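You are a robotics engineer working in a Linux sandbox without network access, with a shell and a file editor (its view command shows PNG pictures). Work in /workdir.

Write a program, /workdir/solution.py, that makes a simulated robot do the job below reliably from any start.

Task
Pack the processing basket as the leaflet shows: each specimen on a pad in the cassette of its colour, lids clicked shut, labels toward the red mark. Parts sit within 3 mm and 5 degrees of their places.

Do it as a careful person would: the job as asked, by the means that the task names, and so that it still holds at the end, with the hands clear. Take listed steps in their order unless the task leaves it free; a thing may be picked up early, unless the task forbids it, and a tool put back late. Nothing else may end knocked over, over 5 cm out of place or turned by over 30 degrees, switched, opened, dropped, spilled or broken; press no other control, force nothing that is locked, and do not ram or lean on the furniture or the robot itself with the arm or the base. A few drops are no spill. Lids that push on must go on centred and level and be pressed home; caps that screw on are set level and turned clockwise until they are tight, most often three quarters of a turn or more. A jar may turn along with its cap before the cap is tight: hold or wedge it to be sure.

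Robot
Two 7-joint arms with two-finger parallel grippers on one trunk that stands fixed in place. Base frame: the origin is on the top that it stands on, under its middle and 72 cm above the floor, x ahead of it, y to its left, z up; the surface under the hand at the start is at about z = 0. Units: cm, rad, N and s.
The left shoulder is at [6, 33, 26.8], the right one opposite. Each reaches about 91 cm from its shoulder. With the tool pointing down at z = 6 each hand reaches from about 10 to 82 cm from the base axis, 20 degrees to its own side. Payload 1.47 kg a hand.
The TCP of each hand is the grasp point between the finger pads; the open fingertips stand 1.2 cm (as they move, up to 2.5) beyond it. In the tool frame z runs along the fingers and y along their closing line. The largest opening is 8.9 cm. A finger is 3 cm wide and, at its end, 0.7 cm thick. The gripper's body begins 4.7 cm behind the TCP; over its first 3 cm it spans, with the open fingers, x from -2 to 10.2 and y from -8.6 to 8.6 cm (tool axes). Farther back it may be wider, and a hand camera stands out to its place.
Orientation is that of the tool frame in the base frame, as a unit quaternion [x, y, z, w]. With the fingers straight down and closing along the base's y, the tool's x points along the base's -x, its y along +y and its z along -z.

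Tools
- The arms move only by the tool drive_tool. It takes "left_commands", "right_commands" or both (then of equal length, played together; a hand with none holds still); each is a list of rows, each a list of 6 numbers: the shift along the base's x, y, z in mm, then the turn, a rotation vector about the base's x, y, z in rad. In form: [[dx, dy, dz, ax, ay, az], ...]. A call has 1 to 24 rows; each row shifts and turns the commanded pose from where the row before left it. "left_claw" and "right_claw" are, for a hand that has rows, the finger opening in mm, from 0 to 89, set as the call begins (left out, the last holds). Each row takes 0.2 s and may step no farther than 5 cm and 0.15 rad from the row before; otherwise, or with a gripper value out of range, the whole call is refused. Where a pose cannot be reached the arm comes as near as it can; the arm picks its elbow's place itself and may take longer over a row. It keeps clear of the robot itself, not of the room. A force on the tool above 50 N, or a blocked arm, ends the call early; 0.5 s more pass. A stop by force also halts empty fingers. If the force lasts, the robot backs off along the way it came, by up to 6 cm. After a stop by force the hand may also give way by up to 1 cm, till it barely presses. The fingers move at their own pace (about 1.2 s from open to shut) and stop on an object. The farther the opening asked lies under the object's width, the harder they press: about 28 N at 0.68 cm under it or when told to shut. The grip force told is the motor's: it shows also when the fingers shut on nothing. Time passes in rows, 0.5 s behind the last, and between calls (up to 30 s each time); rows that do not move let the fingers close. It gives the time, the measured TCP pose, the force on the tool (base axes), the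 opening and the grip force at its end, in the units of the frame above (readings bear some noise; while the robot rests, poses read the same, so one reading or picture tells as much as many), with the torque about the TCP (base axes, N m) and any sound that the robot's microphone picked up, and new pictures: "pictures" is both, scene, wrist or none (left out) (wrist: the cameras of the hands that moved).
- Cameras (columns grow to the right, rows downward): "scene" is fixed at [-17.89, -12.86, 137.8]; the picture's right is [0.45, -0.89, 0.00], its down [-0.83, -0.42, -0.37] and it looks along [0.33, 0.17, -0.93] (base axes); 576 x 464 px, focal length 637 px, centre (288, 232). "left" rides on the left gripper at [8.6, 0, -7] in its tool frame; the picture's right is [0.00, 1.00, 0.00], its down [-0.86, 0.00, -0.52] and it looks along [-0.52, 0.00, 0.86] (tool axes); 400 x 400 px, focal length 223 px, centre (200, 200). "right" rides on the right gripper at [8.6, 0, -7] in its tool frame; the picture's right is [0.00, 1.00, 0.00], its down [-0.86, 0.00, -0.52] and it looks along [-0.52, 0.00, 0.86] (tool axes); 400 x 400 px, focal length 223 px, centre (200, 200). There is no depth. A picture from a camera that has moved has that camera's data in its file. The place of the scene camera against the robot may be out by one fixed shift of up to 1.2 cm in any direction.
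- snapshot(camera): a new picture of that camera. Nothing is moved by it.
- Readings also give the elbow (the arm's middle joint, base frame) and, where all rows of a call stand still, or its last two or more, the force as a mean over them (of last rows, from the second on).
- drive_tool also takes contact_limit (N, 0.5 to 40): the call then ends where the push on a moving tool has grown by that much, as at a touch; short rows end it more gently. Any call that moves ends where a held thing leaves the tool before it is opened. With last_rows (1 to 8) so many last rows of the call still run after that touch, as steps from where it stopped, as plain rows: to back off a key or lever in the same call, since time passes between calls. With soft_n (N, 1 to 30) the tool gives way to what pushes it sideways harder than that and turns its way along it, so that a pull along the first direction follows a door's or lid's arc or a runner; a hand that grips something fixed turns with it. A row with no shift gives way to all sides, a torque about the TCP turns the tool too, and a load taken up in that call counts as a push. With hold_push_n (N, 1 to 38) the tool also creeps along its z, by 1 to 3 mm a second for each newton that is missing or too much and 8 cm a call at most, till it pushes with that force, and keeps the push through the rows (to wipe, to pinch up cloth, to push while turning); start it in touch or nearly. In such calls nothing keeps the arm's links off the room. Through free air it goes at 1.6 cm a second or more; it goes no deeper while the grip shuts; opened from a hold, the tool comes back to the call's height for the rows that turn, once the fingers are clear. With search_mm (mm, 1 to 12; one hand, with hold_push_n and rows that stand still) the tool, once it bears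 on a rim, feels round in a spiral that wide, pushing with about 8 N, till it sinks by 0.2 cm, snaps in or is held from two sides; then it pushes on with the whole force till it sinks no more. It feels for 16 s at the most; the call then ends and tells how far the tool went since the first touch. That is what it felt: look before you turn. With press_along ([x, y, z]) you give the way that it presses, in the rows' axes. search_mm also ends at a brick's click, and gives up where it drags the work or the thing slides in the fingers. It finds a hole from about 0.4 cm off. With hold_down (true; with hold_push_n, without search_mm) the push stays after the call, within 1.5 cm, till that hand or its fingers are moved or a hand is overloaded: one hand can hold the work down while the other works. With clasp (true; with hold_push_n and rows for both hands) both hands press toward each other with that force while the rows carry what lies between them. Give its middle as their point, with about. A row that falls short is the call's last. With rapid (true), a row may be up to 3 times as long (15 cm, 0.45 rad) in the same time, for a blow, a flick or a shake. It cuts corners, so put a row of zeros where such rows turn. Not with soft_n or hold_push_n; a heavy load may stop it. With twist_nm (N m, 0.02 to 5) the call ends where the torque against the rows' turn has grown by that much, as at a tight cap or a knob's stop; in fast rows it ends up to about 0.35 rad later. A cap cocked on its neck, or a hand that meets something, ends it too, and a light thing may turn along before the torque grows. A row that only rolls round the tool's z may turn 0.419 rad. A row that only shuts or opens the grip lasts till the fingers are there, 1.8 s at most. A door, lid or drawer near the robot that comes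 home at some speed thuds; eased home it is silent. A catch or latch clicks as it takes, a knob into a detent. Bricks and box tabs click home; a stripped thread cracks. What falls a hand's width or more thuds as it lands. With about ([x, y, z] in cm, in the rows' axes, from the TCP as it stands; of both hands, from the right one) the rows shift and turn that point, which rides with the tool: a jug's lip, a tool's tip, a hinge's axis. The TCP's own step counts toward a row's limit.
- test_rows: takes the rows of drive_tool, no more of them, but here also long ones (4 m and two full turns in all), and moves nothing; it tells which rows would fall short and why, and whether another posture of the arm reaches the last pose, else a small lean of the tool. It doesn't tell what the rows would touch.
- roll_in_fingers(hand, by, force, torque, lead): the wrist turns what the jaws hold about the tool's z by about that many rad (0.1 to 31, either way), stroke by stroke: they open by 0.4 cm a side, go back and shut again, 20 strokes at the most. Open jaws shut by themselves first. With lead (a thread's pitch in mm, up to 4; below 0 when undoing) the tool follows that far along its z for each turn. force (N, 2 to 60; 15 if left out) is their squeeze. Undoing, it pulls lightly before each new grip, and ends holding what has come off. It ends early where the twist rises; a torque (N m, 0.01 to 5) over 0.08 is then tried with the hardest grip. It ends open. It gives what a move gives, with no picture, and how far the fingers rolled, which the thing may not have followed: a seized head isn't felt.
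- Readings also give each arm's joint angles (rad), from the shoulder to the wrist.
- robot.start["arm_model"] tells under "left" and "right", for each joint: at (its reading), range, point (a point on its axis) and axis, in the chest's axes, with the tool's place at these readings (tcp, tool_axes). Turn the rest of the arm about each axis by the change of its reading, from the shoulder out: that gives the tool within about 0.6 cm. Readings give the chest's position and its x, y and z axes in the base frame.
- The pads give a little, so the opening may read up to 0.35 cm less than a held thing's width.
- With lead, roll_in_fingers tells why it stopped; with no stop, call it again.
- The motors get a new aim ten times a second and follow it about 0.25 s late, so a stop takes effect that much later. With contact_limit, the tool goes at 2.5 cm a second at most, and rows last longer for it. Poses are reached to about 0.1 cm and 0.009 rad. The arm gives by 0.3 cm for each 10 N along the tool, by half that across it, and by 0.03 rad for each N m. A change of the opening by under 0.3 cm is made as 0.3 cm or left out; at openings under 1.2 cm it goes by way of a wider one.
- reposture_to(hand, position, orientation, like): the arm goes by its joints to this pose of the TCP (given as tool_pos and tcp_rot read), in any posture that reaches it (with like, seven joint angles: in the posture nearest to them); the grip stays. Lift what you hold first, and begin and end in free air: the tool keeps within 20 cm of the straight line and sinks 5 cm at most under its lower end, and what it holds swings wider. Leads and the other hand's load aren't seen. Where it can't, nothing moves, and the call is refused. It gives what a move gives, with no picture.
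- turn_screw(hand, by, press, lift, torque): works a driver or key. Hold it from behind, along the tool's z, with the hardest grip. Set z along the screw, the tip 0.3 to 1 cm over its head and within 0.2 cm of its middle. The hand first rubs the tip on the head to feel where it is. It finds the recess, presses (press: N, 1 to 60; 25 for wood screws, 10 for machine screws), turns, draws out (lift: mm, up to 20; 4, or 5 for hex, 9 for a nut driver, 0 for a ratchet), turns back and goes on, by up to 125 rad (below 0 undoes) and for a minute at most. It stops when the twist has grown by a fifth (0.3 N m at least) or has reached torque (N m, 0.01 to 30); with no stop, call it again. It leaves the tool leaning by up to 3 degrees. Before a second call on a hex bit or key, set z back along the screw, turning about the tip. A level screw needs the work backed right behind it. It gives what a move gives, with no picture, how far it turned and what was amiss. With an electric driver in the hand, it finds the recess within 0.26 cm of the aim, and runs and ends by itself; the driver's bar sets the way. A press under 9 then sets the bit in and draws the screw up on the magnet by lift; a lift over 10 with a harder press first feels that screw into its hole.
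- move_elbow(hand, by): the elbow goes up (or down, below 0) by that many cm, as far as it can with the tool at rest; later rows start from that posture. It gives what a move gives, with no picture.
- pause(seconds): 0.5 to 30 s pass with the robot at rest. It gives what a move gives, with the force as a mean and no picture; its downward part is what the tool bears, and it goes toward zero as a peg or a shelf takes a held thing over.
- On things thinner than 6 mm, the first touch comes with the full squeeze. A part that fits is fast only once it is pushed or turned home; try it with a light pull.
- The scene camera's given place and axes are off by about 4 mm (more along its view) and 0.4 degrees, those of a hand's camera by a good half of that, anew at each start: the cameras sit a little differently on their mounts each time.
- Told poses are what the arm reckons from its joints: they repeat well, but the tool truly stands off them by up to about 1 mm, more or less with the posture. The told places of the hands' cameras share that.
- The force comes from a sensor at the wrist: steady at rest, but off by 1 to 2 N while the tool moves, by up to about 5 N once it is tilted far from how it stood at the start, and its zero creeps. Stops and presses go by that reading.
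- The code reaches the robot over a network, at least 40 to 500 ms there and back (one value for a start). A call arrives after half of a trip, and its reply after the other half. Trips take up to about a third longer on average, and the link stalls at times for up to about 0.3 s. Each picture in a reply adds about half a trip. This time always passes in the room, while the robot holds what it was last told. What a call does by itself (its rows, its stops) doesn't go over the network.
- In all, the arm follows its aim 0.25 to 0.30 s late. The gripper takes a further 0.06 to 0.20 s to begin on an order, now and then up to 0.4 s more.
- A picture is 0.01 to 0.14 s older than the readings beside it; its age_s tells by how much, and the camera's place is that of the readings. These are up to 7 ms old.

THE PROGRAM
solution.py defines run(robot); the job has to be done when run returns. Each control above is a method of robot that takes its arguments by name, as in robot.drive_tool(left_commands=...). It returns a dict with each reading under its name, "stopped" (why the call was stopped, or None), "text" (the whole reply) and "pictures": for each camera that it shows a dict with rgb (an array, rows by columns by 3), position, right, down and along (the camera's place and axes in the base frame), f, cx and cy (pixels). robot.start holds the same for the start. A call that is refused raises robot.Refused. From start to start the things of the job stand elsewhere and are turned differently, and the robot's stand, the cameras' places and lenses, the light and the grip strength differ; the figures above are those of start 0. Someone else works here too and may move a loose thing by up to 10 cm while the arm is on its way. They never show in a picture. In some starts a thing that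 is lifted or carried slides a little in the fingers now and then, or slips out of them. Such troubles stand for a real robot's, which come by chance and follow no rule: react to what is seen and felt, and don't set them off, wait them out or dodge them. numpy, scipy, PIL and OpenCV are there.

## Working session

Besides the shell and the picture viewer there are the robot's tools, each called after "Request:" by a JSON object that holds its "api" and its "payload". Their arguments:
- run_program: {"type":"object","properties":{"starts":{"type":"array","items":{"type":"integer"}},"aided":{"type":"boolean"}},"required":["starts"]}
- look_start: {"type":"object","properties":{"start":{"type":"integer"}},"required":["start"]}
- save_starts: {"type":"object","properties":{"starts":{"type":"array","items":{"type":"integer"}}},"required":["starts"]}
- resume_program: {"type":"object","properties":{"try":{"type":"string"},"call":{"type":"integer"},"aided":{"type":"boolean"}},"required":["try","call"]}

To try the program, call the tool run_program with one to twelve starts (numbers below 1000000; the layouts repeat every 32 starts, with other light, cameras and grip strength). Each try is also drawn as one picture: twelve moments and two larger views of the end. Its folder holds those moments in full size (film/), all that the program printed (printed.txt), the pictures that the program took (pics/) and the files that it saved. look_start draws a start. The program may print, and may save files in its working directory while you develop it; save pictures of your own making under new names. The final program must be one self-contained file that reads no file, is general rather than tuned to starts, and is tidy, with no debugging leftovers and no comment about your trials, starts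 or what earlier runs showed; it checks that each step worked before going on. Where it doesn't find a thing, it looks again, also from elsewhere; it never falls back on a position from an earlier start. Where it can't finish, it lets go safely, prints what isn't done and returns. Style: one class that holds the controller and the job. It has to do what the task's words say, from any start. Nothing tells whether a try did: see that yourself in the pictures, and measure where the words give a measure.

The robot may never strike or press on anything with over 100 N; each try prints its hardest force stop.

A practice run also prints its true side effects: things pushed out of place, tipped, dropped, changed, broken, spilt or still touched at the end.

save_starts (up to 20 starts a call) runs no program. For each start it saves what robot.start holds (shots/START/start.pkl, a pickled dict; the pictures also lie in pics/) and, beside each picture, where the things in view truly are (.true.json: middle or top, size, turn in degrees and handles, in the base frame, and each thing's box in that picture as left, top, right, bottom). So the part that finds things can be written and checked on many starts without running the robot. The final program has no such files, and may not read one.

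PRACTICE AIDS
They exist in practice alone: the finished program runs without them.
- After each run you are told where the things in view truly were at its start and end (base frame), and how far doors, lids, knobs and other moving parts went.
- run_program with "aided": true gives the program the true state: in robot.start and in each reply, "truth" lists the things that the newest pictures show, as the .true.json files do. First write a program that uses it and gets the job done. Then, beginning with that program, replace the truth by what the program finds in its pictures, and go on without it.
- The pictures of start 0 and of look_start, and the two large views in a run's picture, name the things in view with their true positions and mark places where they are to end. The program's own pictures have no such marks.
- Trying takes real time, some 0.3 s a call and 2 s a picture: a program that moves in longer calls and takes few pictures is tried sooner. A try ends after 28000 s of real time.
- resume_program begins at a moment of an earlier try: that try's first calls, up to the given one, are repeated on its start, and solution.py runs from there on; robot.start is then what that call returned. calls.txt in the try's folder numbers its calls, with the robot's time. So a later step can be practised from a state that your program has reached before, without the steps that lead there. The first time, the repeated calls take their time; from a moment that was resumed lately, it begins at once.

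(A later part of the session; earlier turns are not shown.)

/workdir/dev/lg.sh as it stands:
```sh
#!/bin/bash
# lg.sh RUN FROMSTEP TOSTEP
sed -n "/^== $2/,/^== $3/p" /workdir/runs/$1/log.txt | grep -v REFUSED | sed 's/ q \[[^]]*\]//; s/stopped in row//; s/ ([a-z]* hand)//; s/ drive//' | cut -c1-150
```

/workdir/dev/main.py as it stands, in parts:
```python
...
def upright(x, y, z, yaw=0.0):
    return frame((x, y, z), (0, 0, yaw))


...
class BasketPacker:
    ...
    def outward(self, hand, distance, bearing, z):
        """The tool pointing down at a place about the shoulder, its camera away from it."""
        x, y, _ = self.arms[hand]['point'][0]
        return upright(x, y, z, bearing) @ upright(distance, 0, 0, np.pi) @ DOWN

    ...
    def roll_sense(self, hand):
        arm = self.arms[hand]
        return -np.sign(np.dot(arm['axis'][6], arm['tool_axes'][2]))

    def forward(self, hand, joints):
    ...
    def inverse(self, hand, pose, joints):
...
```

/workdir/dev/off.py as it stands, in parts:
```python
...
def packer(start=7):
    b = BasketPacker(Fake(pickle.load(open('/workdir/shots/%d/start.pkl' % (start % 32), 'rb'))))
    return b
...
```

```bash
cd /workdir; sed -n '/^== 3:pad/,$p' runs/019_start2/log.txt | cut -c1-200 | head -16; echo; grep -h " test " runs/019*/log.txt | sed 's/.* test //; s/[0-9.]\+/N/g' | cut -c1-150 | sort | uniq -c | sort -rn | head -6; echo; grep -B3 -A3 "force on the tool\|blocked" runs/019_start12/log.txt | cut -c1-230 | head -12; echo; grep "^\*" runs/019_start4/log.txt | cut -c1-140 | uniq -f4 | head -50
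```

```text
== 3:pad teal #85 t=147.5 real=259
  v22 detect pad teal 30 ['[23.69 -35.02 1.10 y-81.1 t0.0]', '[21.55 -11.06 1.10 y-81.1 t0.0]', '[22.30 -19.03 1.10 y-87.1 t0.0]', '[23.05 -27.02 1.10 y-81.1 t0.0]']
  #93 drive right t 166.2 [39.78, -19.05, 27.97] F [-0.2, 0.2, -0.2] w 5.39 0.0 q [ 0.4 -0.4 -0.   2.3  0.   1.3 -0. ]   
  hover #100 3:pad right (0, 0) cost 0.0 [23.69 -35.02 13.00 y-171.1 t0.0] [ 0.2 -0.3 -0.2  2.7  3.  -0.8  3. ] 28s
  v23 inspect 3:pad True [23.93 -34.96 1.10 y-84.5 t0.0] err [-0.07 -0.06  0.  ] yaw 0.5 tilt 0 (44/44)
  v24 both [23.91 -34.93 1.07 y-84.5 t0.1] err [-0.09 -0.03 -0.03] yaw 0.5 tilt 0 (84/88)
  #107 drive right t 193.4 [23.84, -34.95, 3.64] F [0.2, 0.0, 0.4] w 4.37 18.0 q [ 0.6 -0.  -0.6  2.7  3.1 -0.4  3. ]   
  #109 REFUSED reposture_to it found no way there; nothing moved right [22.6 13.7 13. ] [ 1.1  0.7  0.2  1.3  3.  -1.1  0.1] from [ 0.2 -0.3 -0.2  2.7  3.  -0.8  3.1]
  #110 test right hand would fall short: row 5, 6 (row 5: joint 1 at its end (1 is at the shoulder); short by 7.1 cm and 0.489 rad; another posture of the arm rea
*   arc #110 3:pad False [ 0.2 -0.3 -0.2  2.7  3.  -0.8  3.1]
  #110 REFUSED reposture_to it found no way there; nothing moved right [21.8 11.3 13. ] [ 1.1  0.6  0.2  1.5  3.  -1.1  0.1] from [ 0.2 -0.3 -0.2  2.7  3.  -0.8  3.1]
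  #111 test right hand would fall short: row 5, 6 (row 5: joint 1 at its end (1 is at the shoulder); short by 5.3 cm and 0.367 rad; another posture of the arm rea
*   arc #111 3:pad False [ 0.2 -0.3 -0.2  2.7  3.  -0.8  3.1]
  #111 REFUSED reposture_to it found no way there; nothing moved right [21.  9. 13.] [ 1.1  0.5  0.2  1.6  3.  -1.   0.1] from [ 0.2 -0.3 -0.2  2.7  3.  -0.8  3.1]
  #112 test right hand would fall short: row 5, 6 (row 5: joint 1 at its end (1 is at the shoulder); short by 3.6 cm and 0.262 rad; another posture of the arm rea
*   arc #112 3:pad False [ 0.2 -0.3 -0.2  2.7  3.  -0.8  3.1]

     21 right hand would fall short: row N (row N: joint N at its end (N is at the shoulder); short by N cm and N rad; another posture of the arm reache
     14 right hand would fall short: row N, N (row N: joint N at its end (N is at the shoulder); short by N cm and N rad; another posture of the arm rea
      5 right hand would fall short: row N (row N: joint N, N at its end (N is at the shoulder); short by N cm and N rad; another posture of the arm rea
      4 left hand would fall short: row N, N (row N: joint N, N at its end (N is at the shoulder); short by N cm and N rad; another posture of the arm rea
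      2 right hand would fall short: row N, N (row N: joint N at its end (N is at the shoulder); short by N cm and N rad; another posture of the arm reac
      2 right hand would fall short: row N (row N: joint N, N at its end (N is at the shoulder); short by N cm and N rad; another posture of the arm re

  hover #407 12:pad right (0, 0) cost 0.0 [23.89 -26.94 13.00 y176.3 t0.0] [ 0.7 -0.3 -0.3  2.6  3.  -0.8 -2.6] 32s
  v83 inspect 12:pad True [23.72 -26.83 1.10 y-91.1 t0.0] err [0.02 0.07 0.  ] yaw -0.1 tilt 0 (44/44)
  v84 both [23.73 -26.84 1.04 y-91.2 t0.5] err [ 0.02  0.06 -0.06] yaw -0.2 tilt 0 (87/88)
  #414 drive right t 690.2 [23.69, -26.86, 3.71] F [0.6, 0.4, 0.0] w 3.56 0.0 q [ 1.3 -0.  -0.9  2.7  3.1 -0.4 -2.7]  stopped in row 1 (right hand): the force on the tool passed its limit at 50 N (the readings are from after the s
  #415 drive right t 691.5 [23.69, -26.89, 3.74] F [0.6, 0.4, -0.1] w 5.43 0.0 q [ 1.3 -0.  -0.9  2.7  3.1 -0.4 -2.7]   
*   close_on failed #415 12:pad (87/88)
  hover #418 12:pad right (0, 0) cost 0.0 [23.73 -26.84 13.00 y178.8 t0.0] [ 0.7 -0.3 -0.3  2.7  3.  -0.8 -2.6] 7s

*   close_on failed #30 1:cassette (63/90)
* SETBACK #44 v16 1:cassette the cassette left the fingers
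*   v17 examine 1:cassette [37.48 39.90 9.97 y-90.4 t0.3] -> [37.89 39.99 0.40 y-92.4 t0.0] err [-0.01 -0.01 -0.05] yaw 0.6 tilt 0 16s
* SETBACK #289 v61 8:lid the lid left the fingers
* SETBACK #290 v61 8:lid the right hand was stopped on its way
*   lower 8:lid False 81 [-0.11 -0.08  0.65]
* SETBACK #405 v67 8:lid the lid left the fingers
*   v68 examine 8:lid [19.93 1.16 4.39 y71.4 t0.2] -> [20.08 1.60 3.88 y-108.0 t0.0] err [0.18 0.5  0.58] yaw 3.0 tilt 0 17s
*   v69 spots 8:lid 8 ['[33.82 4.15 0.00 y-92.2 t0.0]'] 8s
*   lower 8:lid False 78 [-0.09 -0.05  0.63]
*   lower 8:lid False 79 [-0.1  -0.09  0.63]
* SETBACK #587 v76 8:lid the lid did not go into its place
*   set aside #595 8:lid [33.85 4.16 -0.04 y87.6 t0.1] 
*   v76 spots 8:lid 8 ['[35.28 -5.70 0.00 y-92.2 t0.0]'] 4s
*   lower 8:lid False 78 [-0.09 -0.08  0.63]
* SETBACK #696 v82 8:lid the lid left the fingers
*   v83 examine 8:lid [19.77 1.06 5.25 y-108.3 t0.4] -> [19.67 0.89 3.96 y-110.3 t0.0] err [-0.23 -0.21  0.66] yaw 0.7 tilt 0 14s
*   v84 spots 8:lid 8 ['[33.80 4.16 0.00 y-92.2 t0.0]'] 7s
*   lower 8:lid False 82 [-0.14 -0.08  0.58]
*   lower 8:lid False 73 [-0.15 -0.12  0.6 ]
* SETBACK #876 v91 8:lid the lid did not go into its place
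*   set aside #884 8:lid [33.79 4.17 -0.04 y87.8 t0.1] 
*   v91 spots 8:lid 8 ['[35.33 -5.72 0.00 y-92.2 t0.0]'] 6s
*   lower 8:lid False 77 [-0.13 -0.1   0.64]
*   lower 8:lid False 84 [-0.1  -0.11  0.61]
* SETBACK #1067 v98 8:lid the lid did not go into its place
*   set aside #1075 8:lid [35.29 -5.65 -0.07 y87.8 t0.1] 
*   v98 spots 8:lid 7 ['[35.19 2.79 0.00 y-92.2 t0.0]'] 6s
*   lower 8:lid False 81 [-0.18 -0.12  0.62]
*   lower 8:lid False 75 [-0.13 -0.15  0.6 ]
* SETBACK #1253 v105 8:lid the lid did not go into its place
*   set aside #1255 8:lid [25.68 2.62 11.03 y-28.0 t0.6] DROPPED
*   v106 examine 8:lid [25.68 2.62 11.03 y-28.0 t0.6] -> [19.88 1.15 3.33 y-109.9 t0.0] err [-0.02  0.05  0.03] yaw 0.1 tilt 0 12s
*   v110 spots 9:tier 0 [] 12s
*   lower 9:tier True 24 [0.09 0.09 0.14]
*   arc #1345 10:cassette False [ 0.8 -0.3 -0.9  2.5  2.8 -0.8  0.1]
* SETBACK #1347 v119 10:cassette the place of the cassette is out of reach
*   set aside #1354 10:cassette [24.36 38.51 0.39 y-91.1 t0.3] 
*   v119 spots 10:cassette 5 ['[44.22 21.26 0.00 y-2.2 t0.0]'] 23s
* calls 1637 refused 9 views 174 real 5974
```

```bash
cd /workdir; dev/lg.sh 019_start4 8:lid 9:tier | sed -n '6,18p'; echo; for s in 25 7 17 12; do echo "--- $s"; grep "^\*" runs/019_start$s/log.txt | grep -v "arc #\|out of reach\|left the fingers" | cut -c1-140 | head -24; done
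```

```text
  #282 right t 487.5 [37.45, -21.22, 3.58] F [-0.3, 0.0, 0.1] w 5.19 18.5   
  v60 hold 8:lid [-0.05 -0.00 0.06 y-0.1 t0.2] err [ 0.01 -0.01 -0.  ] yaw 0.1 tilt 0 (60/60)
  v60 basket True [19.13 -2.98 -0.02 y71.4 t0.2] err [ 0.04  0.03 -0.07] yaw 0.4 tilt 0 (101/101)
* SETBACK #289 v61 8:lid the lid left the fingers
  #290 right t 503.3 [19.88, 1.13, 7.46] F [-0.4, 0.0, 0.0] w 4.44 0.0   1: the held thing left the tool 
* SETBACK #290 v61 8:lid the right hand was stopped on its way
  #292 right t 506.3 [19.9, 1.1, 13.02] F [-0.2, -0.1, 0.0] w 6.16 0.1   
  hover #294 8:lid right (0, 0) cost 0.0 [36.94 -37.13 13.00 y-2.2 t0.0] [-0.2 -0.4  0.   2.7  0.   0.8  3. ] 11s
  v61 inspect 8:lid True [36.84 -37.13 1.10 y-92.2 t0.0] err [ 17.04 -38.13  -2.2 ] yaw 18.8 tilt 0 (60/60)
  v62 both [36.86 -37.14 1.06 y-92.1 t0.1] err [ 17.06 -38.14  -2.24] yaw 18.9 tilt 0 (120/120)
  #300 right t 519.0 [36.81, -37.17, 3.49] F [-0.5, -0.2, 0.6] w 5.19 18.3   
  v63 hold 8:lid [-0.04 0.02 -0.01 y0.0 t0.2] err [-4.81  1.7   7.29] yaw 2.6 tilt 0 (60/60)
  v63 basket True [19.12 -2.99 -0.02 y71.5 t0.2] err [ 0.03  0.02 -0.07] yaw 0.5 tilt 0 (101/101)

--- 25
*   v11 spots 1:cassette 8 ['[53.96 39.10 0.00 y-123.9 t0.0]'] 17s
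*   hover #29 1:cassette left (1, 1) cost 7.3 [78.36 14.95 16.00 y-168.9 t34.4] [ 0.4  0.7 -0.1  1.4 -0.4  0.5  0.8] 28s
*   set aside #47 1:cassette [53.87 39.14 0.02 y56.1 t0.2] 
*   v14 spots 1:cassette 8 ['[44.02 38.49 0.00 y-168.9 t0.0]'] 8s
*   v58 examine 8:lid [45.37 6.23 10.53 y-133.6 t0.7] -> [40.97 1.53 0.66 y-168.3 t17.1] err [-11.35 -23.35  -2.55] yaw -55.3 tilt 0 15s
*   v60 spots 8:lid 8 ['[32.75 24.60 0.00 y-169.6 t0.0]'] 13s
*   hover #278 8:lid left (1, 0) cost 5.1 [43.25 1.96 13.50 y11.7 t5.7] [ 0.6  0.2  0.1  2.1  0.1  0.9 -2.3] 25s
*   set aside #294 8:lid [32.80 24.59 0.01 y10.1 t0.1] 
*   v63 spots 8:lid 8 ['[40.11 34.99 0.00 y-124.6 t0.0]'] 3s
*   close_on failed #303 8:lid (60/120)
*   v75 spots 9:tier 8 ['[46.69 43.63 0.00 y-34.6 t0.0]'] 34s
*   hover #353 9:tier left (0, 0) cost 4.0 [74.20 2.95 14.75 y13.2 t20.1] [ 0.5  0.9 -0.   1.1 -0.3  1.  -2.3] 53s
*   set aside #369 9:tier [46.86 43.70 0.03 y145.1 t0.2] 
*   v78 spots 9:tier 6 ['[33.88 37.48 0.00 y-34.6 t0.0]'] 3s
*   lower 9:tier True 9 [0.   0.02 0.16]
*   v85 spots 10:cassette 8 ['[50.68 42.16 0.00 y-124.6 t0.0]'] 19s
*   hover #407 10:cassette left (1, 1) cost 6.5 [80.54 25.90 14.75 y10.4 t20.1] [ 0.1  0.8  0.   1.2 -0.2  0.8 -2.8] 38s
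*   set aside #422 10:cassette [50.68 42.08 0.32 y55.0 t0.1] 
*   v88 spots 10:cassette 8 ['[42.12 37.85 0.00 y-124.6 t0.0]'] 5s
* SETBACK #452 v94 10:cassette the cassette does not sit in its place
*   v95 examine 10:cassette [51.75 24.74 4.47 y-113.0 t2.4] -> [51.90 25.04 4.53 y-112.9 t0.0] err [-0.    0.04  0.18] yaw 0.1 tilt 0 13s
*   v96 spots 10:cassette 8 ['[42.64 36.36 0.00 y-34.6 t0.0]'] 7s
*   lower 10:cassette True 9 [ 0.14 -0.05  0.07]
*   v128 examine 15:specimen [26.79 4.94 3.45 y-169.7 t0.1] -> [26.79 4.94 0.90 y-169.7 t0.0] err [-0.01  0.04 -0.05] yaw -13.7 tilt 0 17s
--- 7
*   press #58 1:cassette False
*   v20 hold 2:cassette [0.13 0.00 0.68 y-0.1 t2.1] err [0.01 0.02 0.2 ] yaw 0.4 tilt 3 (50/50)
*   v21 hold 2:cassette [0.12 0.01 0.67 y-0.2 t2.1] err [0.06 0.04 0.19] yaw 0.3 tilt 1 (22/50)
*   set aside #135 3:pad [21.09 -35.06 1.13 y-89.8 t0.4] 
*   v26 spots 3:pad 8 ['[48.18 -25.13 0.00 y-89.7 t0.0]'] 24s
*   slide #239 5:specimen [-0.15 0.11 0.00 y0.0 t0.0] [-0.08  0.13 -0.02  0.    0.  ]
*   v64 spots 9:tier 0 [] 20s
*   v68 examine 9:tier [42.65 33.22 12.52 y-89.4 t0.1] -> [42.43 33.20 0.40 y-88.6 t0.0] err [ 0.03 -0.    0.  ] yaw 0.4 tilt 0 14s
*   v84 examine 11:cassette [32.20 24.93 10.06 y80.9 t0.3] -> [32.13 26.02 0.97 y92.0 t0.0] err [-0.07 -0.08  0.12] yaw 0.0 tilt 0 28s
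*   v87 spots 11:cassette 6 ['[42.67 29.61 0.00 y0.3 t0.0]'] 25s
*   v128 spots 18:cover 0 [] 16s
*   lower 18:cover True 13 [-0.01 -0.07 -0.04]
* calls 731 refused 11 views 134 real 2720
--- 17
*   set aside #88 2:cassette [20.83 22.32 0.41 y-90.5 t0.3] 
*   v20 spots 2:cassette 3 ['[40.99 8.42 0.00 y-1.5 t0.0]'] 15s
*   set aside #127 2:cassette [40.94 8.48 -0.01 y178.5 t0.2] 
*   v25 spots 2:cassette 0 [] 34s
*   set aside #197 3:pad [19.32 -30.69 1.13 y-90.3 t0.2] 
*   v34 spots 3:pad 8 ['[40.73 -3.42 0.00 y-45.5 t0.0]'] 22s
*   set aside #230 3:pad [32.86 -24.79 10.59 y-121.6 t0.2] DROPPED
*   v38 examine 3:pad [32.86 -24.79 10.59 y-121.6 t0.2] -> [31.09 -26.60 1.32 y-106.5 t17.4] err [ 0.03 -0.01  0.01] yaw -1.5 tilt 17 26s
*   v39 spots 3:pad 8 ['[41.39 -5.27 0.00 y-90.4 t0.0]'] 7s
*   v76 spots 9:tier 0 [] 17s
*   v92 examine 11:cassette [25.84 14.96 10.22 y96.0 t0.2] -> [26.63 13.46 0.68 y133.2 t7.2] err [ 0.04 -0.05  0.13] yaw 0.2 tilt 7 26s
*   v93 spots 11:cassette 5 ['[41.01 8.43 0.00 y-0.6 t0.0]'] 10s
*   hover #543 11:cassette left (0, 1) cost 4.5 [27.94 13.01 13.63 y43.6 t7.2] [ 0.8 -0.4  0.   2.7 -0.1  0.9 -1.5] 20s
*   set aside #558 11:cassette [41.01 8.48 0.10 y179.4 t0.1] 
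*   v97 spots 11:cassette 4 ['[40.92 24.17 0.00 y-0.6 t0.0]'] 10s
*   set aside #620 12:pad [19.24 -38.67 1.10 y-90.8 t0.2] 
*   v105 spots 12:pad 8 ['[45.55 -26.46 0.00 y-0.6 t0.0]'] 39s
*   set aside #653 12:pad [45.46 -26.39 10.52 y-0.5 t0.2] DROPPED
*   v109 examine 12:pad [45.46 -26.39 10.52 y-0.5 t0.2] -> [45.89 -25.75 0.00 y179.4 t0.0] err [-0.01  0.05 -0.  ] yaw 0.4 tilt 0 33s
*   v140 examine 17:lid [36.02 -23.74 10.82 y16.1 t0.7] -> [35.88 -25.13 0.86 y-6.2 t10.2] err [  6.97 -28.69  -2.34] yaw -15.2 tilt 0 13s
*   v141 spots 17:lid 8 ['[41.38 -5.31 0.00 y-90.5 t0.0]'] 10s
*   v150 spots 18:cover 0 [] 18s
*   lower 18:cover True 10 [-0.02  0.01 -0.09]
* calls 914 refused 37 views 156 real 3076
--- 12
*   lower 1:cassette True 9 [-0.04 -0.05  0.31]
*   v50 examine 7:lid [40.86 -41.58 10.89 y-43.1 t0.3] -> [41.36 -40.09 1.66 y-16.4 t0.0] err [  1.56 -12.89   0.56] yaw 74.6 tilt 0 15s
*   v51 spots 7:lid 8 ['[38.48 -15.83 0.00 y-91.3 t0.0]'] 10s
*   v64 spots 9:tier 0 [] 14s
*   close_on failed #415 12:pad (87/88)
*   v88 examine 12:pad [23.89 -26.17 10.68 y-91.4 t0.2] -> [19.59 -29.57 1.10 y-125.5 t0.0] err [-0.01  0.03  0.2 ] yaw 0.5 tilt 1 32s
*   v89 spots 12:pad 8 ['[36.69 -17.21 0.00 y-91.4 t0.0]'] 10s
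*   hover #447 12:pad right (0, -1) cost 4.0 [20.97 -30.55 13.00 y144.5 t0.0] [ 0.5 -0.4 -0.2  2.8  3.  -0.8 -2.1] 39s
*   set aside #465 12:pad [36.82 -17.18 -0.05 y88.9 t0.1] 
*   v92 spots 12:pad 8 ['[40.71 -9.70 0.00 y-91.4 t0.0]'] 25s
*   v113 hold 15:specimen [0.30 0.02 -0.12 y0.1 t7.7] err [-0.02 -0.1   0.18] yaw -0.1 tilt 1 (16/20)
*   v123 examine 17:lid [31.80 -12.24 11.23 y-155.2 t0.2] -> [32.04 -12.09 0.49 y-170.6 t11.0] err [ 0.05 -0.05 -0.02] yaw 0.4 tilt 11 10s
*   v124 spots 17:lid 8 ['[41.01 -8.42 0.00 y-1.3 t0.0]'] 13s
*   v132 spots 18:cover 0 [] 12s
* calls 706 refused 2 views 138 real 2568
```

```bash
cd /workdir; cat > /tmp/t.py <<'EOF'
import sys; sys.path.insert(0,'/workdir/dev')
from off import *
b=packer(2); h='right'; print(b.roll_sense(h), b.roll_sense('left'))
def fixed(pose,seed,j5):
    r=b.arms[h]['range']; old=r[4]; r[4]=[j5-0.021,j5+0.021]
    q=b.inverse(h,pose,np.array(seed,float)); r[4]=old; return q
for j5 in (2.7,2.4,2.0):
  for z in (3,13):
    print('j5',j5,'z',z)
    for r in (12,14,18,28,45,55):
        pose=b.outward(h,r,0,z)@upright(0,0,0,np.pi)
        q=fixed(pose,(1.5,-0.4,-1.5,2.4,j5,-0.8,0),j5)
        print('  ',r,q, q is not None and (b.forward(h,q)[1][3]-b.forward(h,q)[1][0]).round(0))
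EOF
python3 /tmp/t.py
```

```text
-1.0 1.0
j5 2.7 z 3
   12 [ 0.91 -0.28 -0.67  2.98  2.7  -0.42  0.67] [-0. -5. 29.]
   14 [ 1.07 -0.23 -0.85  2.91  2.7  -0.42  0.63] [ 2. -5. 29.]
   18 [ 1.57 -0.18 -1.4   2.78  2.7  -0.44  0.58] [ 5. -4. 29.]
   28 [ 2.49 -0.32 -2.36  2.42  2.7  -0.54  0.5 ] [12. -5. 27.]
   45 [ 2.82 -0.74 -2.65  1.68  2.7  -0.84  0.36] [23. -5. 19.]
   55 [ 2.97 -1.12 -2.69  0.95  2.7  -1.15  0.23] [28. -3.  8.]
j5 2.7 z 13
   12 [ 0.94 -0.75 -0.54  2.9   2.7  -0.97  0.79] [ -8. -15.  24.]
   14 [ 0.94 -0.66 -0.6   2.83  2.7  -0.93  0.72] [ -6. -13.  26.]
   18 [ 1.02 -0.5  -0.75  2.7   2.7  -0.87  0.63] [ -3. -11.  28.]
   28 [ 1.7  -0.33 -1.49  2.36  2.7  -0.86  0.51] [ 6. -8. 28.]
   45 [ 2.68 -0.62 -2.45  1.62  2.7  -1.06  0.36] [20. -6. 21.]
   55 [ 2.97 -1.03 -2.63  0.83  2.7  -1.36  0.2 ] [28. -2. 11.]
j5 2.4 z 3
   12 [ 1.26 -0.45 -0.88  3.04  2.4  -0.51  1.11] [  1. -10.  28.]
   14 [ 1.36 -0.39 -1.02  2.97  2.4  -0.5   1.05] [ 3. -9. 28.]
   18 [ 1.62 -0.35 -1.35  2.83  2.4  -0.51  0.96] [ 6. -9. 28.]
   28 [ 2.22 -0.44 -2.    2.46  2.4  -0.62  0.82] [13. -9. 26.]
   45 [ 2.62 -0.84 -2.33  1.71  2.4  -0.92  0.6 ] [23. -9. 17.]
   55 [ 2.85 -1.18 -2.39  0.98  2.4  -1.21  0.37] [28. -5.  8.]
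j5 2.4 z 13
   12 [ 1.53 -1.18 -0.78  2.98  2.4  -1.3   1.42] [  3. -26.  15.]
   14 [ 1.44 -1.02 -0.83  2.91  2.4  -1.19  1.26] [  1. -23.  18.]
   18 [ 1.42 -0.82 -0.95  2.76  2.4  -1.07  1.07] [  1. -20.  22.]
   28 [ 1.76 -0.62 -1.4   2.41  2.4  -1.01  0.86] [  8. -15.  24.]
   45 [ 2.47 -0.78 -2.06  1.66  2.4  -1.17  0.6 ] [ 20. -10.  19.]
   55 [ 2.86 -1.1  -2.29  0.86  2.4  -1.42  0.33] [28. -4. 10.]
j5 2.0 z 3
   12 [ 1.6  -0.85 -1.15  3.13  2.   -0.86  1.59] [  5. -21.  21.]
   14 [ 1.62 -0.78 -1.22  3.06  2.   -0.81  1.51] [  6. -19.  22.]
   18 [ 1.72 -0.72 -1.38  2.91  2.   -0.79  1.4 ] [  8. -18.  23.]
   28 [ 2.01 -0.79 -1.71  2.54  2.   -0.88  1.2 ] [ 14. -17.  20.]
   45 [ 2.41 -1.1  -1.93  1.77  2.   -1.16  0.86] [ 23. -14.  12.]
   55 [ 2.73 -1.33 -1.98  1.03  2.   -1.36  0.52] [28. -7.  5.]
j5 2.0 z 13
   12 None False
   14 None False
   18 None False
   28 [ 1.91 -1.23 -1.28  2.49  2.   -1.47  1.29] [ 14. -24.  11.]
   45 [ 2.33 -1.13 -1.65  1.72  2.   -1.44  0.86] [ 22. -16.  12.]
   55 [ 2.76 -1.24 -1.85  0.91  2.   -1.56  0.47] [28. -6.  8.]
```

```bash
cd /workdir; wc -l dev/main.py; sed -n 1,420p dev/main.py
```

```text
1294 dev/main.py
"""Packs the processing basket: two tiers of cassettes, each with pad, specimen and lid, then the cover.

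Lengths are in cm, angles in rad. A pose is a 4x4 matrix; a part's frame lies in the middle of its underside.
"""
from contextlib import suppress
from itertools import islice, product
from types import SimpleNamespace as Record

import cv2
import numpy as np
from numpy.linalg import inv, norm
from scipy.optimize import least_squares
from scipy.spatial.transform import Rotation


def frame(shift=(0, 0, 0), turn=(0, 0, 0)):
    pose = np.eye(4)
    pose[:3, :3] = cv2.Rodrigues(np.array(turn, float))[0]
    pose[:3, 3] = shift
    return pose


def upright(x, y, z, yaw=0.0):
    return frame((x, y, z), (0, 0, yaw))


def raised(pose, dz):
    return upright(0, 0, dz) @ pose


def at_height(pose, z):
    return raised(pose, z - pose[2, 3])


def levelled(pose):
    return upright(*pose[:3, 3], yaw_of(pose))


def carry(pose, points):
    return np.asarray(points) @ pose[:3, :3].T + pose[:3, 3]


def turn_of(pose):
    return Rotation.from_matrix(pose[:3, :3]).as_rotvec()


def yaw_of(pose):
    return np.arctan2(-pose[0, 1], pose[1, 1])


def tilt_of(pose):
    return np.arccos(min(1.0, abs(pose[2, 2])))


def apart(a, b):
    return norm(a[:2, 3] - b[:2, 3])


def distinct(matches, gap):
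    """The (score, pose) matches that have no better one within the gap, the best first."""
    best = []
    for score, pose in sorted(matches, key=lambda match: -match[0]):
        if all(apart(pose, other) > gap for _, other in best):
            best.append((score, pose))
    return best


def wrap(angle, period=2 * np.pi):
    return (angle + period / 2) % period - period / 2


def finger_tip(opening):
    """How far the fingertips stand beyond the TCP: the fingers swing on 5.5 cm links."""
    return np.sqrt(5.5 ** 2 - (opening / 2 - 0.89) ** 2) - 3.0


def pierce(pose, boxes, points, rays):
    """For each box and each ray from a point: at which multiples of the ray it enters and leaves the box."""
    crossings = (boxes.reshape(-1, 1, 3, 2) - carry(inv(pose), points)[..., None]) / (rays @ pose[:3, :3] + 1e-9)[..., None]
    return crossings.min(3).max(2), crossings.max(3).min(2)


def mirrored(*boxes):
    """Boxes (x0, x1, y0, y1, z0, z1) with their mirror images in x and y."""
    return sorted({(*sorted((a * x0, a * x1)), *sorted((b * y0, b * y1)), z0, z1)
                   for x0, x1, y0, y1, z0, z1 in boxes for a in (1, -1) for b in (1, -1)})


def holes(z):
    return [(side * (1.8 + 0.95 * i), 0.95 * j, z, 0.185, 0.185)
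            for side in (-1, 1) for i in range(8) for j in range(-3, 4)]


def slots(y, z):
    return [(0.4 * i - 1.8, y + 1.8 * j, z, 0.075, 0.65) for i in range(10) for j in (-1, 0, 1)]


def rack(z):
    """Floor, walls and ribs of a tier whose floor lies at z."""
    return mirrored((-9.4, 9.4, -4.15, 4.15, z - 0.3, z - 0.02), (-9.4, 9.4, 3.85, 4.15, z, z + 2.25),
                    (9.1, 9.4, -4.15, 4.15, z, z + 2.25), (1.1, 1.4, 2.65, 3.85, z, z + 1.3),
                    (6.8, 7.1, 2.65, 3.85, z, z + 1.3))


def shape(size, solids, marks=(), hull=(), cell=0.2, step=6, period=np.pi):
    """solids hide what lies behind them, marks are dark (x, y, z, half x, half y), hull gives the coloured outline;
    cell and step (degrees) set the grain of the coarse search, period is the turn after which it fits again."""
    return Record(size=np.array(size), solids=np.array(solids), marks=np.reshape(marks, (-1, 5)),
                  hull=np.reshape(hull, (-1, 3)), cell=cell, step=np.radians(step), period=period)


SHAPES = {
    'basket': shape((18.8, 8.3, 4.0), rack(1.8) + mirrored((-0.35, 0.35, 2.35, 3.05, 1.8, 7.7)), holes(1.8),
                    cell=0.95 / 8, step=2),
    'tier': shape((18.8, 8.3, 2.6), rack(0.3), holes(0.3), cell=0.95 / 8, step=2),
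    'cover': shape((18.8, 8.3, 2.8), [(-9.4, 9.4, -4.15, 4.15, 0, 0.28), (-2, 2, -0.65, 0.65, 0.3, 2.8)], holes(0.3),
                   cell=0.95 / 8, step=2),
    'cassette': shape((5.2, 7.5, 1.7),
                      [(2.3, 2.6, -2.45, 3.75, 0, 1.7), (-2.6, -2.3, -2.45, 3.75, 0, 1.7),
                       (-2.6, 2.6, 3.45, 3.75, 0, 1.7), (-2.6, 2.6, -2.45, -2.15, 0, 1.7),
                       (-2.6, 2.6, -3.1, -2.45, 0, 1.0), (-2.6, 2.6, -3.75, 3.75, 0, 0.18)], slots(0.65, 0.2),
                      [(x, y, z) for x in (-2.6, 2.6)
                       for y, z in ((3.75, 0), (3.75, 1.7), (-2.45, 1.7), (-3.75, 0.35), (-3.75, 0))],
                      period=2 * np.pi),
    'lid': shape((5.2, 6.2, 0.6), [(-2.6, 2.6, -3.1, 3.1, 0.2, 0.58)], slots(0, 0.63), cell=0.1, step=3),
    'pad': shape((4.4, 5.4, 0.4), [(-2.2, 2.2, -2.7, 2.7, 0, 0.4)],
                 hull=[(x, y, z) for x in (-2.2, 2.2) for y in (-2.7, 2.7) for z in (0.12, 0.4)]),
    'specimen': shape((3.8, 3.8, 0.7), [(-1.7, 1.7, -1.7, 1.7, 0, 0.7)],
                      hull=[(1.87 * np.cos(a), 1.87 * np.sin(a), z) for a in np.arange(24) * np.pi / 12
                            for z in (0, 0.7)], step=360, period=2 * np.pi),
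}

# Hue (typical, from, to) and saturation (from, to).
COLOURS = {'orange': (24, 8, 36, 0.5, 2), 'yellow': (48, 36, 72, 0.45, 2), 'green': (135, 75, 168, 0.22, 2),
           'teal': (191, 170, 203, 0.3, 2), 'blue': (214, 203, 240, 0.28, 2), 'red': (358, 335, 372, 0.4, 2),
           'tan': (28, 8, 50, 0.17, 0.56)}

# across: the tool's yaw on the part; width and length of what the fingers hold; tips: fingertip height over the
# underside; room: extra opening to come down with; squeeze: opening asked under the width; rests: heights of the
# table, a tray and the part's own stand; entry: height over its place where it is still clear of the basket;
# play: height under which it has gone in; press: height of the face to press or slide it home by.
GRIPS = {
    'cassette': Record(across=np.pi / 2, width=5.2, length=7.5, tips=0.7, room=0.7, squeeze=0.7, rests=(0, 0.4),
                       entry=2.9, play=1.1, press=0.2),
    'pad': Record(across=np.pi / 2, width=4.4, length=5.4, tips=0.15, room=1.0, squeeze=0.5, rests=(0, 0.4, 1.1),
                  entry=1.3, play=0.3, press=0.4),
    'specimen': Record(across=np.pi / 2, width=3.8, length=3.8, tips=0.25, room=1.2, squeeze=0.35,
                       rests=(0, 0.4, 0.9), entry=1.3, play=0.3, press=0.7),
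    'lid': Record(across=np.pi / 2, width=5.2, length=6.2, tips=0.22, room=1.0, squeeze=0.7, rests=(0, 0.4, 1.1),
                  entry=1.3, play=0.3, press=0.7),
    'tier': Record(across=0, width=8.3, length=18.8, tips=1.1, room=0.6, squeeze=0.7, rests=(0, 0.4),
                   entry=4.6, play=3.0, press=0.3),
    'cover': Record(across=0, width=1.3, length=4.0, tips=1.1, room=1.4, squeeze=0.7, rests=(0, 0.4),
                    entry=2.0, play=0.7, press=2.8),
}
INLAYS = ('pad', 'specimen')
PLATES = ('tier', 'cover')

# The leaflet's steps: kind, colour, and x and z of the place in the basket, whose red mark lies at -y.
# For what goes into or onto a cassette, z counts from that cassette's underside.
LEAFLET = [step
           for floor, colours, plate in ((1.8, ('yellow', 'green'), ('tier', None, 0, 4.0)),
                                         (4.3, ('blue', 'orange'), ('cover', None, 0, 6.6)))
           for step in [(kind, {'pad': 'teal', 'lid': None}.get(kind, colour), x, z)
                        for kind, z in (('cassette', floor), ('pad', 0.27), ('specimen', 0.67), ('lid', 1.4))
                        for colour, x in zip(colours, (-4.1, 4.1))] + [plate]]
CAVITY_Y = 0.65

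HANDS = ('left', 'right')
DOWN = frame(turn=(0, np.pi, 0))
FLANK = ((0.7, 0), (1.1, 2.5), (1.5, 3.6), (2, 4.3), (2.6, 4.9), (3.2, 5.5), (3.8, 5.8))  # finger's back: out, up
NUDGES = [(0, 0)] + [(0.085 * ring * np.sin(a), 0.085 * ring * np.cos(a))
                     for ring in (1, 2) for half in np.arange(3 * ring) * np.pi / 3 / ring for a in (half, half + np.pi)]
TRAVEL_Z = 13.0
LEVEL = (1.0, 1.0, 0.06, 0.004, 0.004, 0.1)  # slack of a fit for what stands level at a known height
LOOSE = (1.0, 1.0, 0.6, 0.1, 0.1, 0.1)
ASKEW = (1.0, 1.0, 1.0, 0.3, 0.3, 0.3)


def part(kind, colour=None, pose=np.eye(4), astray=False, stuck=False):
    """astray: it may lie at any height and slant near the pose; stuck: it would not go home from there;
    spots: where each hand could put it down."""
    return Record(kind=kind, colour=colour, shape=SHAPES[kind], pose=pose, astray=astray, stuck=stuck, spots={})


class Setback(Exception):
    """A step did not work."""


class BasketPacker:
    def __init__(self, robot):
        self.robot = robot
        self.state = dict(robot.start)
        self.arms = robot.start['arm_model']
        self.aim = {hand: self.tool(hand) for hand in HANDS}
        self.mount = {hand: np.eye(4) for hand in HANDS}
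        self.parked = set()
        self.held = None                # the part in the fingers; its pose is in the tool frame
        self.clicked = False            # whether the part last taken has snapped home
        self.bench = None
        self.basket = None
        self.packed = [part('basket')]  # poses in the basket's frame, from the bottom up
        self.sightings = []             # loose parts as last seen
        self.tray_yaw = 0.0

    # ------------------------------------------------------------------ kinematics

    @staticmethod
    def other(hand):
        return HANDS[hand == 'left']

    def tool(self, hand):
        return frame(self.state[hand + '_tool_pos'], Rotation.from_quat(self.state[hand + '_tcp_rot']).as_rotvec())

    def width(self, hand):
        return self.state[hand + '_width']

    def joints(self, hand):
        return np.array(self.state[hand + '_joint angles'])

    def polar(self, hand, pose):
        """Distance and bearing of a pose from the hand's shoulder."""
        x, y = pose[:2, 3] - self.arms[hand]['point'][0][:2]
        return np.hypot(x, y), np.arctan2(y, x)

    def outward(self, hand, distance, bearing, z):
        """The tool pointing down at a place about the shoulder, its camera away from it."""
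        x, y, _ = self.arms[hand]['point'][0]
        return upright(x, y, z, bearing) @ upright(distance, 0, 0, np.pi) @ DOWN

    def twist(self, hand, pose):
        return wrap(yaw_of(pose) - self.polar(hand, pose)[1] - np.pi)

    def roll_sense(self, hand):
        arm = self.arms[hand]
        return -np.sign(np.dot(arm['axis'][6], arm['tool_axes'][2]))

    def forward(self, hand, joints):
        arm = self.arms[hand]
        link, points, axes = frame(self.state['chest position']), [], []
        for point, axis, angle in zip(arm['point'], arm['axis'], joints - arm['at']):
            points.append(carry(link, point))
            axes.append(link[:3, :3] @ axis)
            link = link @ frame(point, np.multiply(axis, angle)) @ frame(np.negative(point))
        tool = frame(arm['tcp'])
        tool[:3, :3] = np.transpose(arm['tool_axes'])
        return link @ tool, np.array(points), np.array(axes)

    def inverse(self, hand, pose, joints):
        low, high = np.transpose(self.arms[hand]['range']) + [[0.02], [-0.02]]
        joints = np.clip(joints, low, high)
        for _ in range(40):
            tool, points, axes = self.forward(hand, joints)
            error = np.r_[(pose - tool)[:3, 3] / 30, turn_of(pose @ inv(tool))]
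            if abs(error).max() < 2e-3:
                return joints
            jacobian = np.c_[np.cross(axes, tool[:3, 3] - points) / 30, axes].T
            for _ in range(2):
                step = jacobian.T @ np.linalg.solve(jacobian @ jacobian.T + 1e-4 * np.eye(6), error)
                jacobian = jacobian * ~((joints <= low) & (step < 0) | (joints >= high) & (step > 0))
            joints = np.clip(joints + step / max(1, 2 * abs(step).max()), low, high)
        return None

    def posture(self, hand, pose, wrist):
        """Joint angles with the elbow up, or None. wrist is 0 for the usual posture and 1 or -1 for those
        with the wrist turned over, which reach closer to the shoulder."""
        sense = self.roll_sense(hand)
        roll = wrap(sense * self.twist(hand, pose) - np.pi * wrist)
        seed = (-sense * self.polar(hand, pose)[1], 0, 0, 2.3, 2.9 * wrist, -0.8 if wrist else 0.8)
        for last in (roll, -roll)[:1 + (abs(roll) > 2.8)]:
            joints = self.inverse(hand, pose, seed + (last,))
            if joints is not None and self.wrist(joints) == wrist:
                return joints
        return None

    @staticmethod
    def wrist(joints):
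        return int(np.sign(joints[4])) if joints[5] < 0 else 0

    def plans(self, hand, poses):
        """(strain, joint angles at the first pose) for each posture that serves all the poses, the easiest first.
        The wrist never turns over with a part in the fingers."""
        plans, now = [], self.wrist(self.joints(hand))
        for wrist in (now,) if self.held else (0, 1, -1):
            postures = [self.posture(hand, pose, wrist) for pose in poses]
            if all(joints is not None for joints in postures):
                strain = max(3 * abs(np.sin(joints[4])) + 3 * max(0, 1.2 - joints[3]) for joints in postures)
                plans.append((strain + abs(wrist) + 0.2 * (wrist != now), postures[0]))
        return sorted(plans, key=lambda plan: plan[0])

    def overhang(self, pose):
        """How far the tool or its camera stands out beyond the trays, toward the walls."""
        return max(0, (carry(inv(self.bench) @ pose, [(0, 0, 0), (10, 0, -6)])[:, :2] - (40, 43)).max())

    def crowding(self, hand, pose):
        """How near the tool comes to the robot's body, the table and the walls; its camera is best on the robot's side."""
        own, other = (self.arms[side]['point'][0][:2] for side in (hand, self.other(hand)))
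        back, camera = carry(pose, [(0, y, -8.5) for y in (0, -3, 3)])[:, :2], carry(pose, (10, 0, -6))[:2]
        lowest = carry(pose, [(x, y, -4.7) for x, y in ((10, -3), (10, 3), (-3, -7), (-3, 7))])[:, 2].min()
        room = min(norm(camera - post) for post in ((0, 0), own))
        if min(norm(back - own, axis=1).min() - 12.9, norm(back[0] - other) - 18, room - 9, lowest - 2.5) < 0 \
                or pose[2, 2] > -0.6:
            return np.inf
        return ((max(0, 17 - room) + max(0, 28 - norm(back[0] - other))) / 2 + max(0, norm(back[0] - own) - 45) / 6
                + self.overhang(pose) / 2 + norm(camera) / 50 + 6 * tilt_of(pose) ** 2)

    def strain(self, hand, *poses):
        """How awkward it is for the hand to serve the poses with one posture."""
        crowding = sum(self.crowding(hand, pose) for pose in poses)
        plans = crowding < np.inf and self.plans(hand, poses)
        return crowding + plans[0][0] if plans else np.inf

    # ------------------------------------------------------------------ motion

    @staticmethod
    def between(start, goal, step=3.5):
        """Poses along a straight line."""
        shift, turn = (goal - start)[:3, 3], turn_of(goal @ inv(start))
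        count = max(1, int(np.ceil(max(norm(shift) / step, norm(turn) / 0.14))))
        return [frame(start[:3, 3] + shift * k, turn * k) @ frame(turn=turn_of(start))
                for k in np.arange(1, count + 1) / count]

    def rows(self, hand, path):
        return [np.r_[(b - a)[:3, 3] * 10, turn_of(b @ inv(a))].tolist() for a, b in zip([self.aim[hand]] + path, path)]

    def arrive(self, hand, reply, goal):
        """Takes in the reply to a move; False if it ended early."""
        self.state.update(reply)
        self.clicked |= 'snap' in (reply.get('heard') or '')
        self.parked.discard(hand)
        whole = not reply['stopped'] and 'short' not in reply['text']
        self.aim[hand] = goal if whole and goal is not None else self.tool(hand)
        self.check_hold(hand)
        return whole

    def drive(self, hand, path, **options):
        for first in range(0, len(path), 24):
            piece = path[first:first + 24]
            reply = self.robot.drive_tool(**{hand + '_commands': self.rows(hand, piece)}, **options)
            if not self.arrive(hand, reply, None if 'hold_push_n' in options else piece[-1]):
                return False
        return True

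    def move(self, hand, *goals, step=3.5):
        path = [pose for a, b in zip((self.aim[hand], *goals), goals) for pose in self.between(a, b, step)]
        if not self.drive(hand, path + path[-1:]) and self.state['stopped']:
            raise Setback(f'the {hand} hand was stopped on its way')

    def feel(self, hand, goal, step=0.15, force=3):
        """Moves slowly to the goal; True if something is touched before, twice at the same place."""
        touched = None
        while not self.drive(hand, self.between(self.aim[hand], goal, step), contact_limit=force):
            left = norm((goal - self.tool(hand))[:3, 3])
            if touched is not None and left > touched - 0.15:
                return True
            touched = left
        return False

    def set_opening(self, hand, opening):
        if abs(self.width(hand) - min(8.9, opening)) > 0.15:
            self.drive(hand, [self.aim[hand]], **{hand + '_claw': min(89.0, opening * 10)})

    def reachable(self, hand, path):
        return not path or 'fall short' not in self.robot.test_rows(**{hand + '_commands': self.rows(hand, path)})['text']

    def swing(self, hand, joints, goal=None):
        """Goes by the joints; between two postures with the same wrist the tool stays level and does not sink."""
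        goal = self.forward(hand, joints)[0] if goal is None else goal
        try:
            reply = self.robot.reposture_to(hand=hand, position=goal[:3, 3].tolist(), like=joints.tolist(),
                                            orientation=Rotation.from_matrix(goal[:3, :3]).as_quat().tolist())
        except self.robot.Refused:
            return False
        if not self.arrive(hand, reply, goal):
            raise Setback(f'the {hand} hand was stopped on its way')
        return True

    def glide(self, hand, joints, goal):
        """Swings to the goal or, where that is refused with a part in the fingers, drives there round the shoulder."""
        if self.swing(hand, joints, goal):
            return True
        start, end = (np.r_[self.polar(hand, pose), pose[2, 3], self.twist(hand, pose),
                            turn_of(inv(levelled(pose) @ DOWN) @ pose)] for pose in (self.aim[hand], goal))
        twist = start[3] + self.roll_sense(hand) * (joints - self.joints(hand))[6]
        end[3] = twist + wrap(end[3] - twist)
        arc = [self.outward(hand, *x[:3]) @ upright(0, 0, 0, -x[3]) @ frame(turn=x[4:])
               for x in np.linspace(start, end, 7)[1:]]
        if self.held and self.reachable(hand, arc):
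            self.move(hand, *arc)
            return True
        return False

    def turn_wrist(self, hand, wrist):
        """Changes the wrist's posture in small steps near the shoulder, where the tool has room to swing."""
        while (now := self.wrist(self.joints(hand))) != wrist:
            gate = self.outward(hand, 22, np.clip(self.polar(hand, self.aim[hand])[1], -0.4, 0.4), TRAVEL_Z + 3)
            ends = [self.posture(hand, gate, side) for side in (now, 0 if now else wrist)]
            if not all(self.swing(hand, joints) for joints in np.linspace(*ends, 4)):
                return False
        return True

    def stand_off(self, hand, joints):
        """From a posture close to the shoulder, goes to the like one farther out, where the hand can turn."""
        pose = self.forward(hand, joints)[0]
        distance, bearing = self.polar(hand, pose)
        if distance < 20:
            pose = frame((23 - distance) * np.array([np.cos(bearing), np.sin(bearing), 0])) @ pose
            if (joints := self.inverse(hand, pose, joints)) is not None:
                self.swing(hand, joints)

    def above(self, pose, least=0):
        """The tool drawn back along its axis until it is clear of everything."""
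        height = TRAVEL_Z + 5 * tilt_of(pose) + 2 * bool(self.held and self.held.kind in PLATES)
        return pose @ upright(0, 0, -max(least, (height - pose[2, 3]) / np.cos(tilt_of(pose))))

    def rise(self, hand, least=0):
        goal = self.above(self.aim[hand], least)
        if goal[2, 3] > self.aim[hand][2, 3] + 0.2:
            self.move(hand, goal)
```

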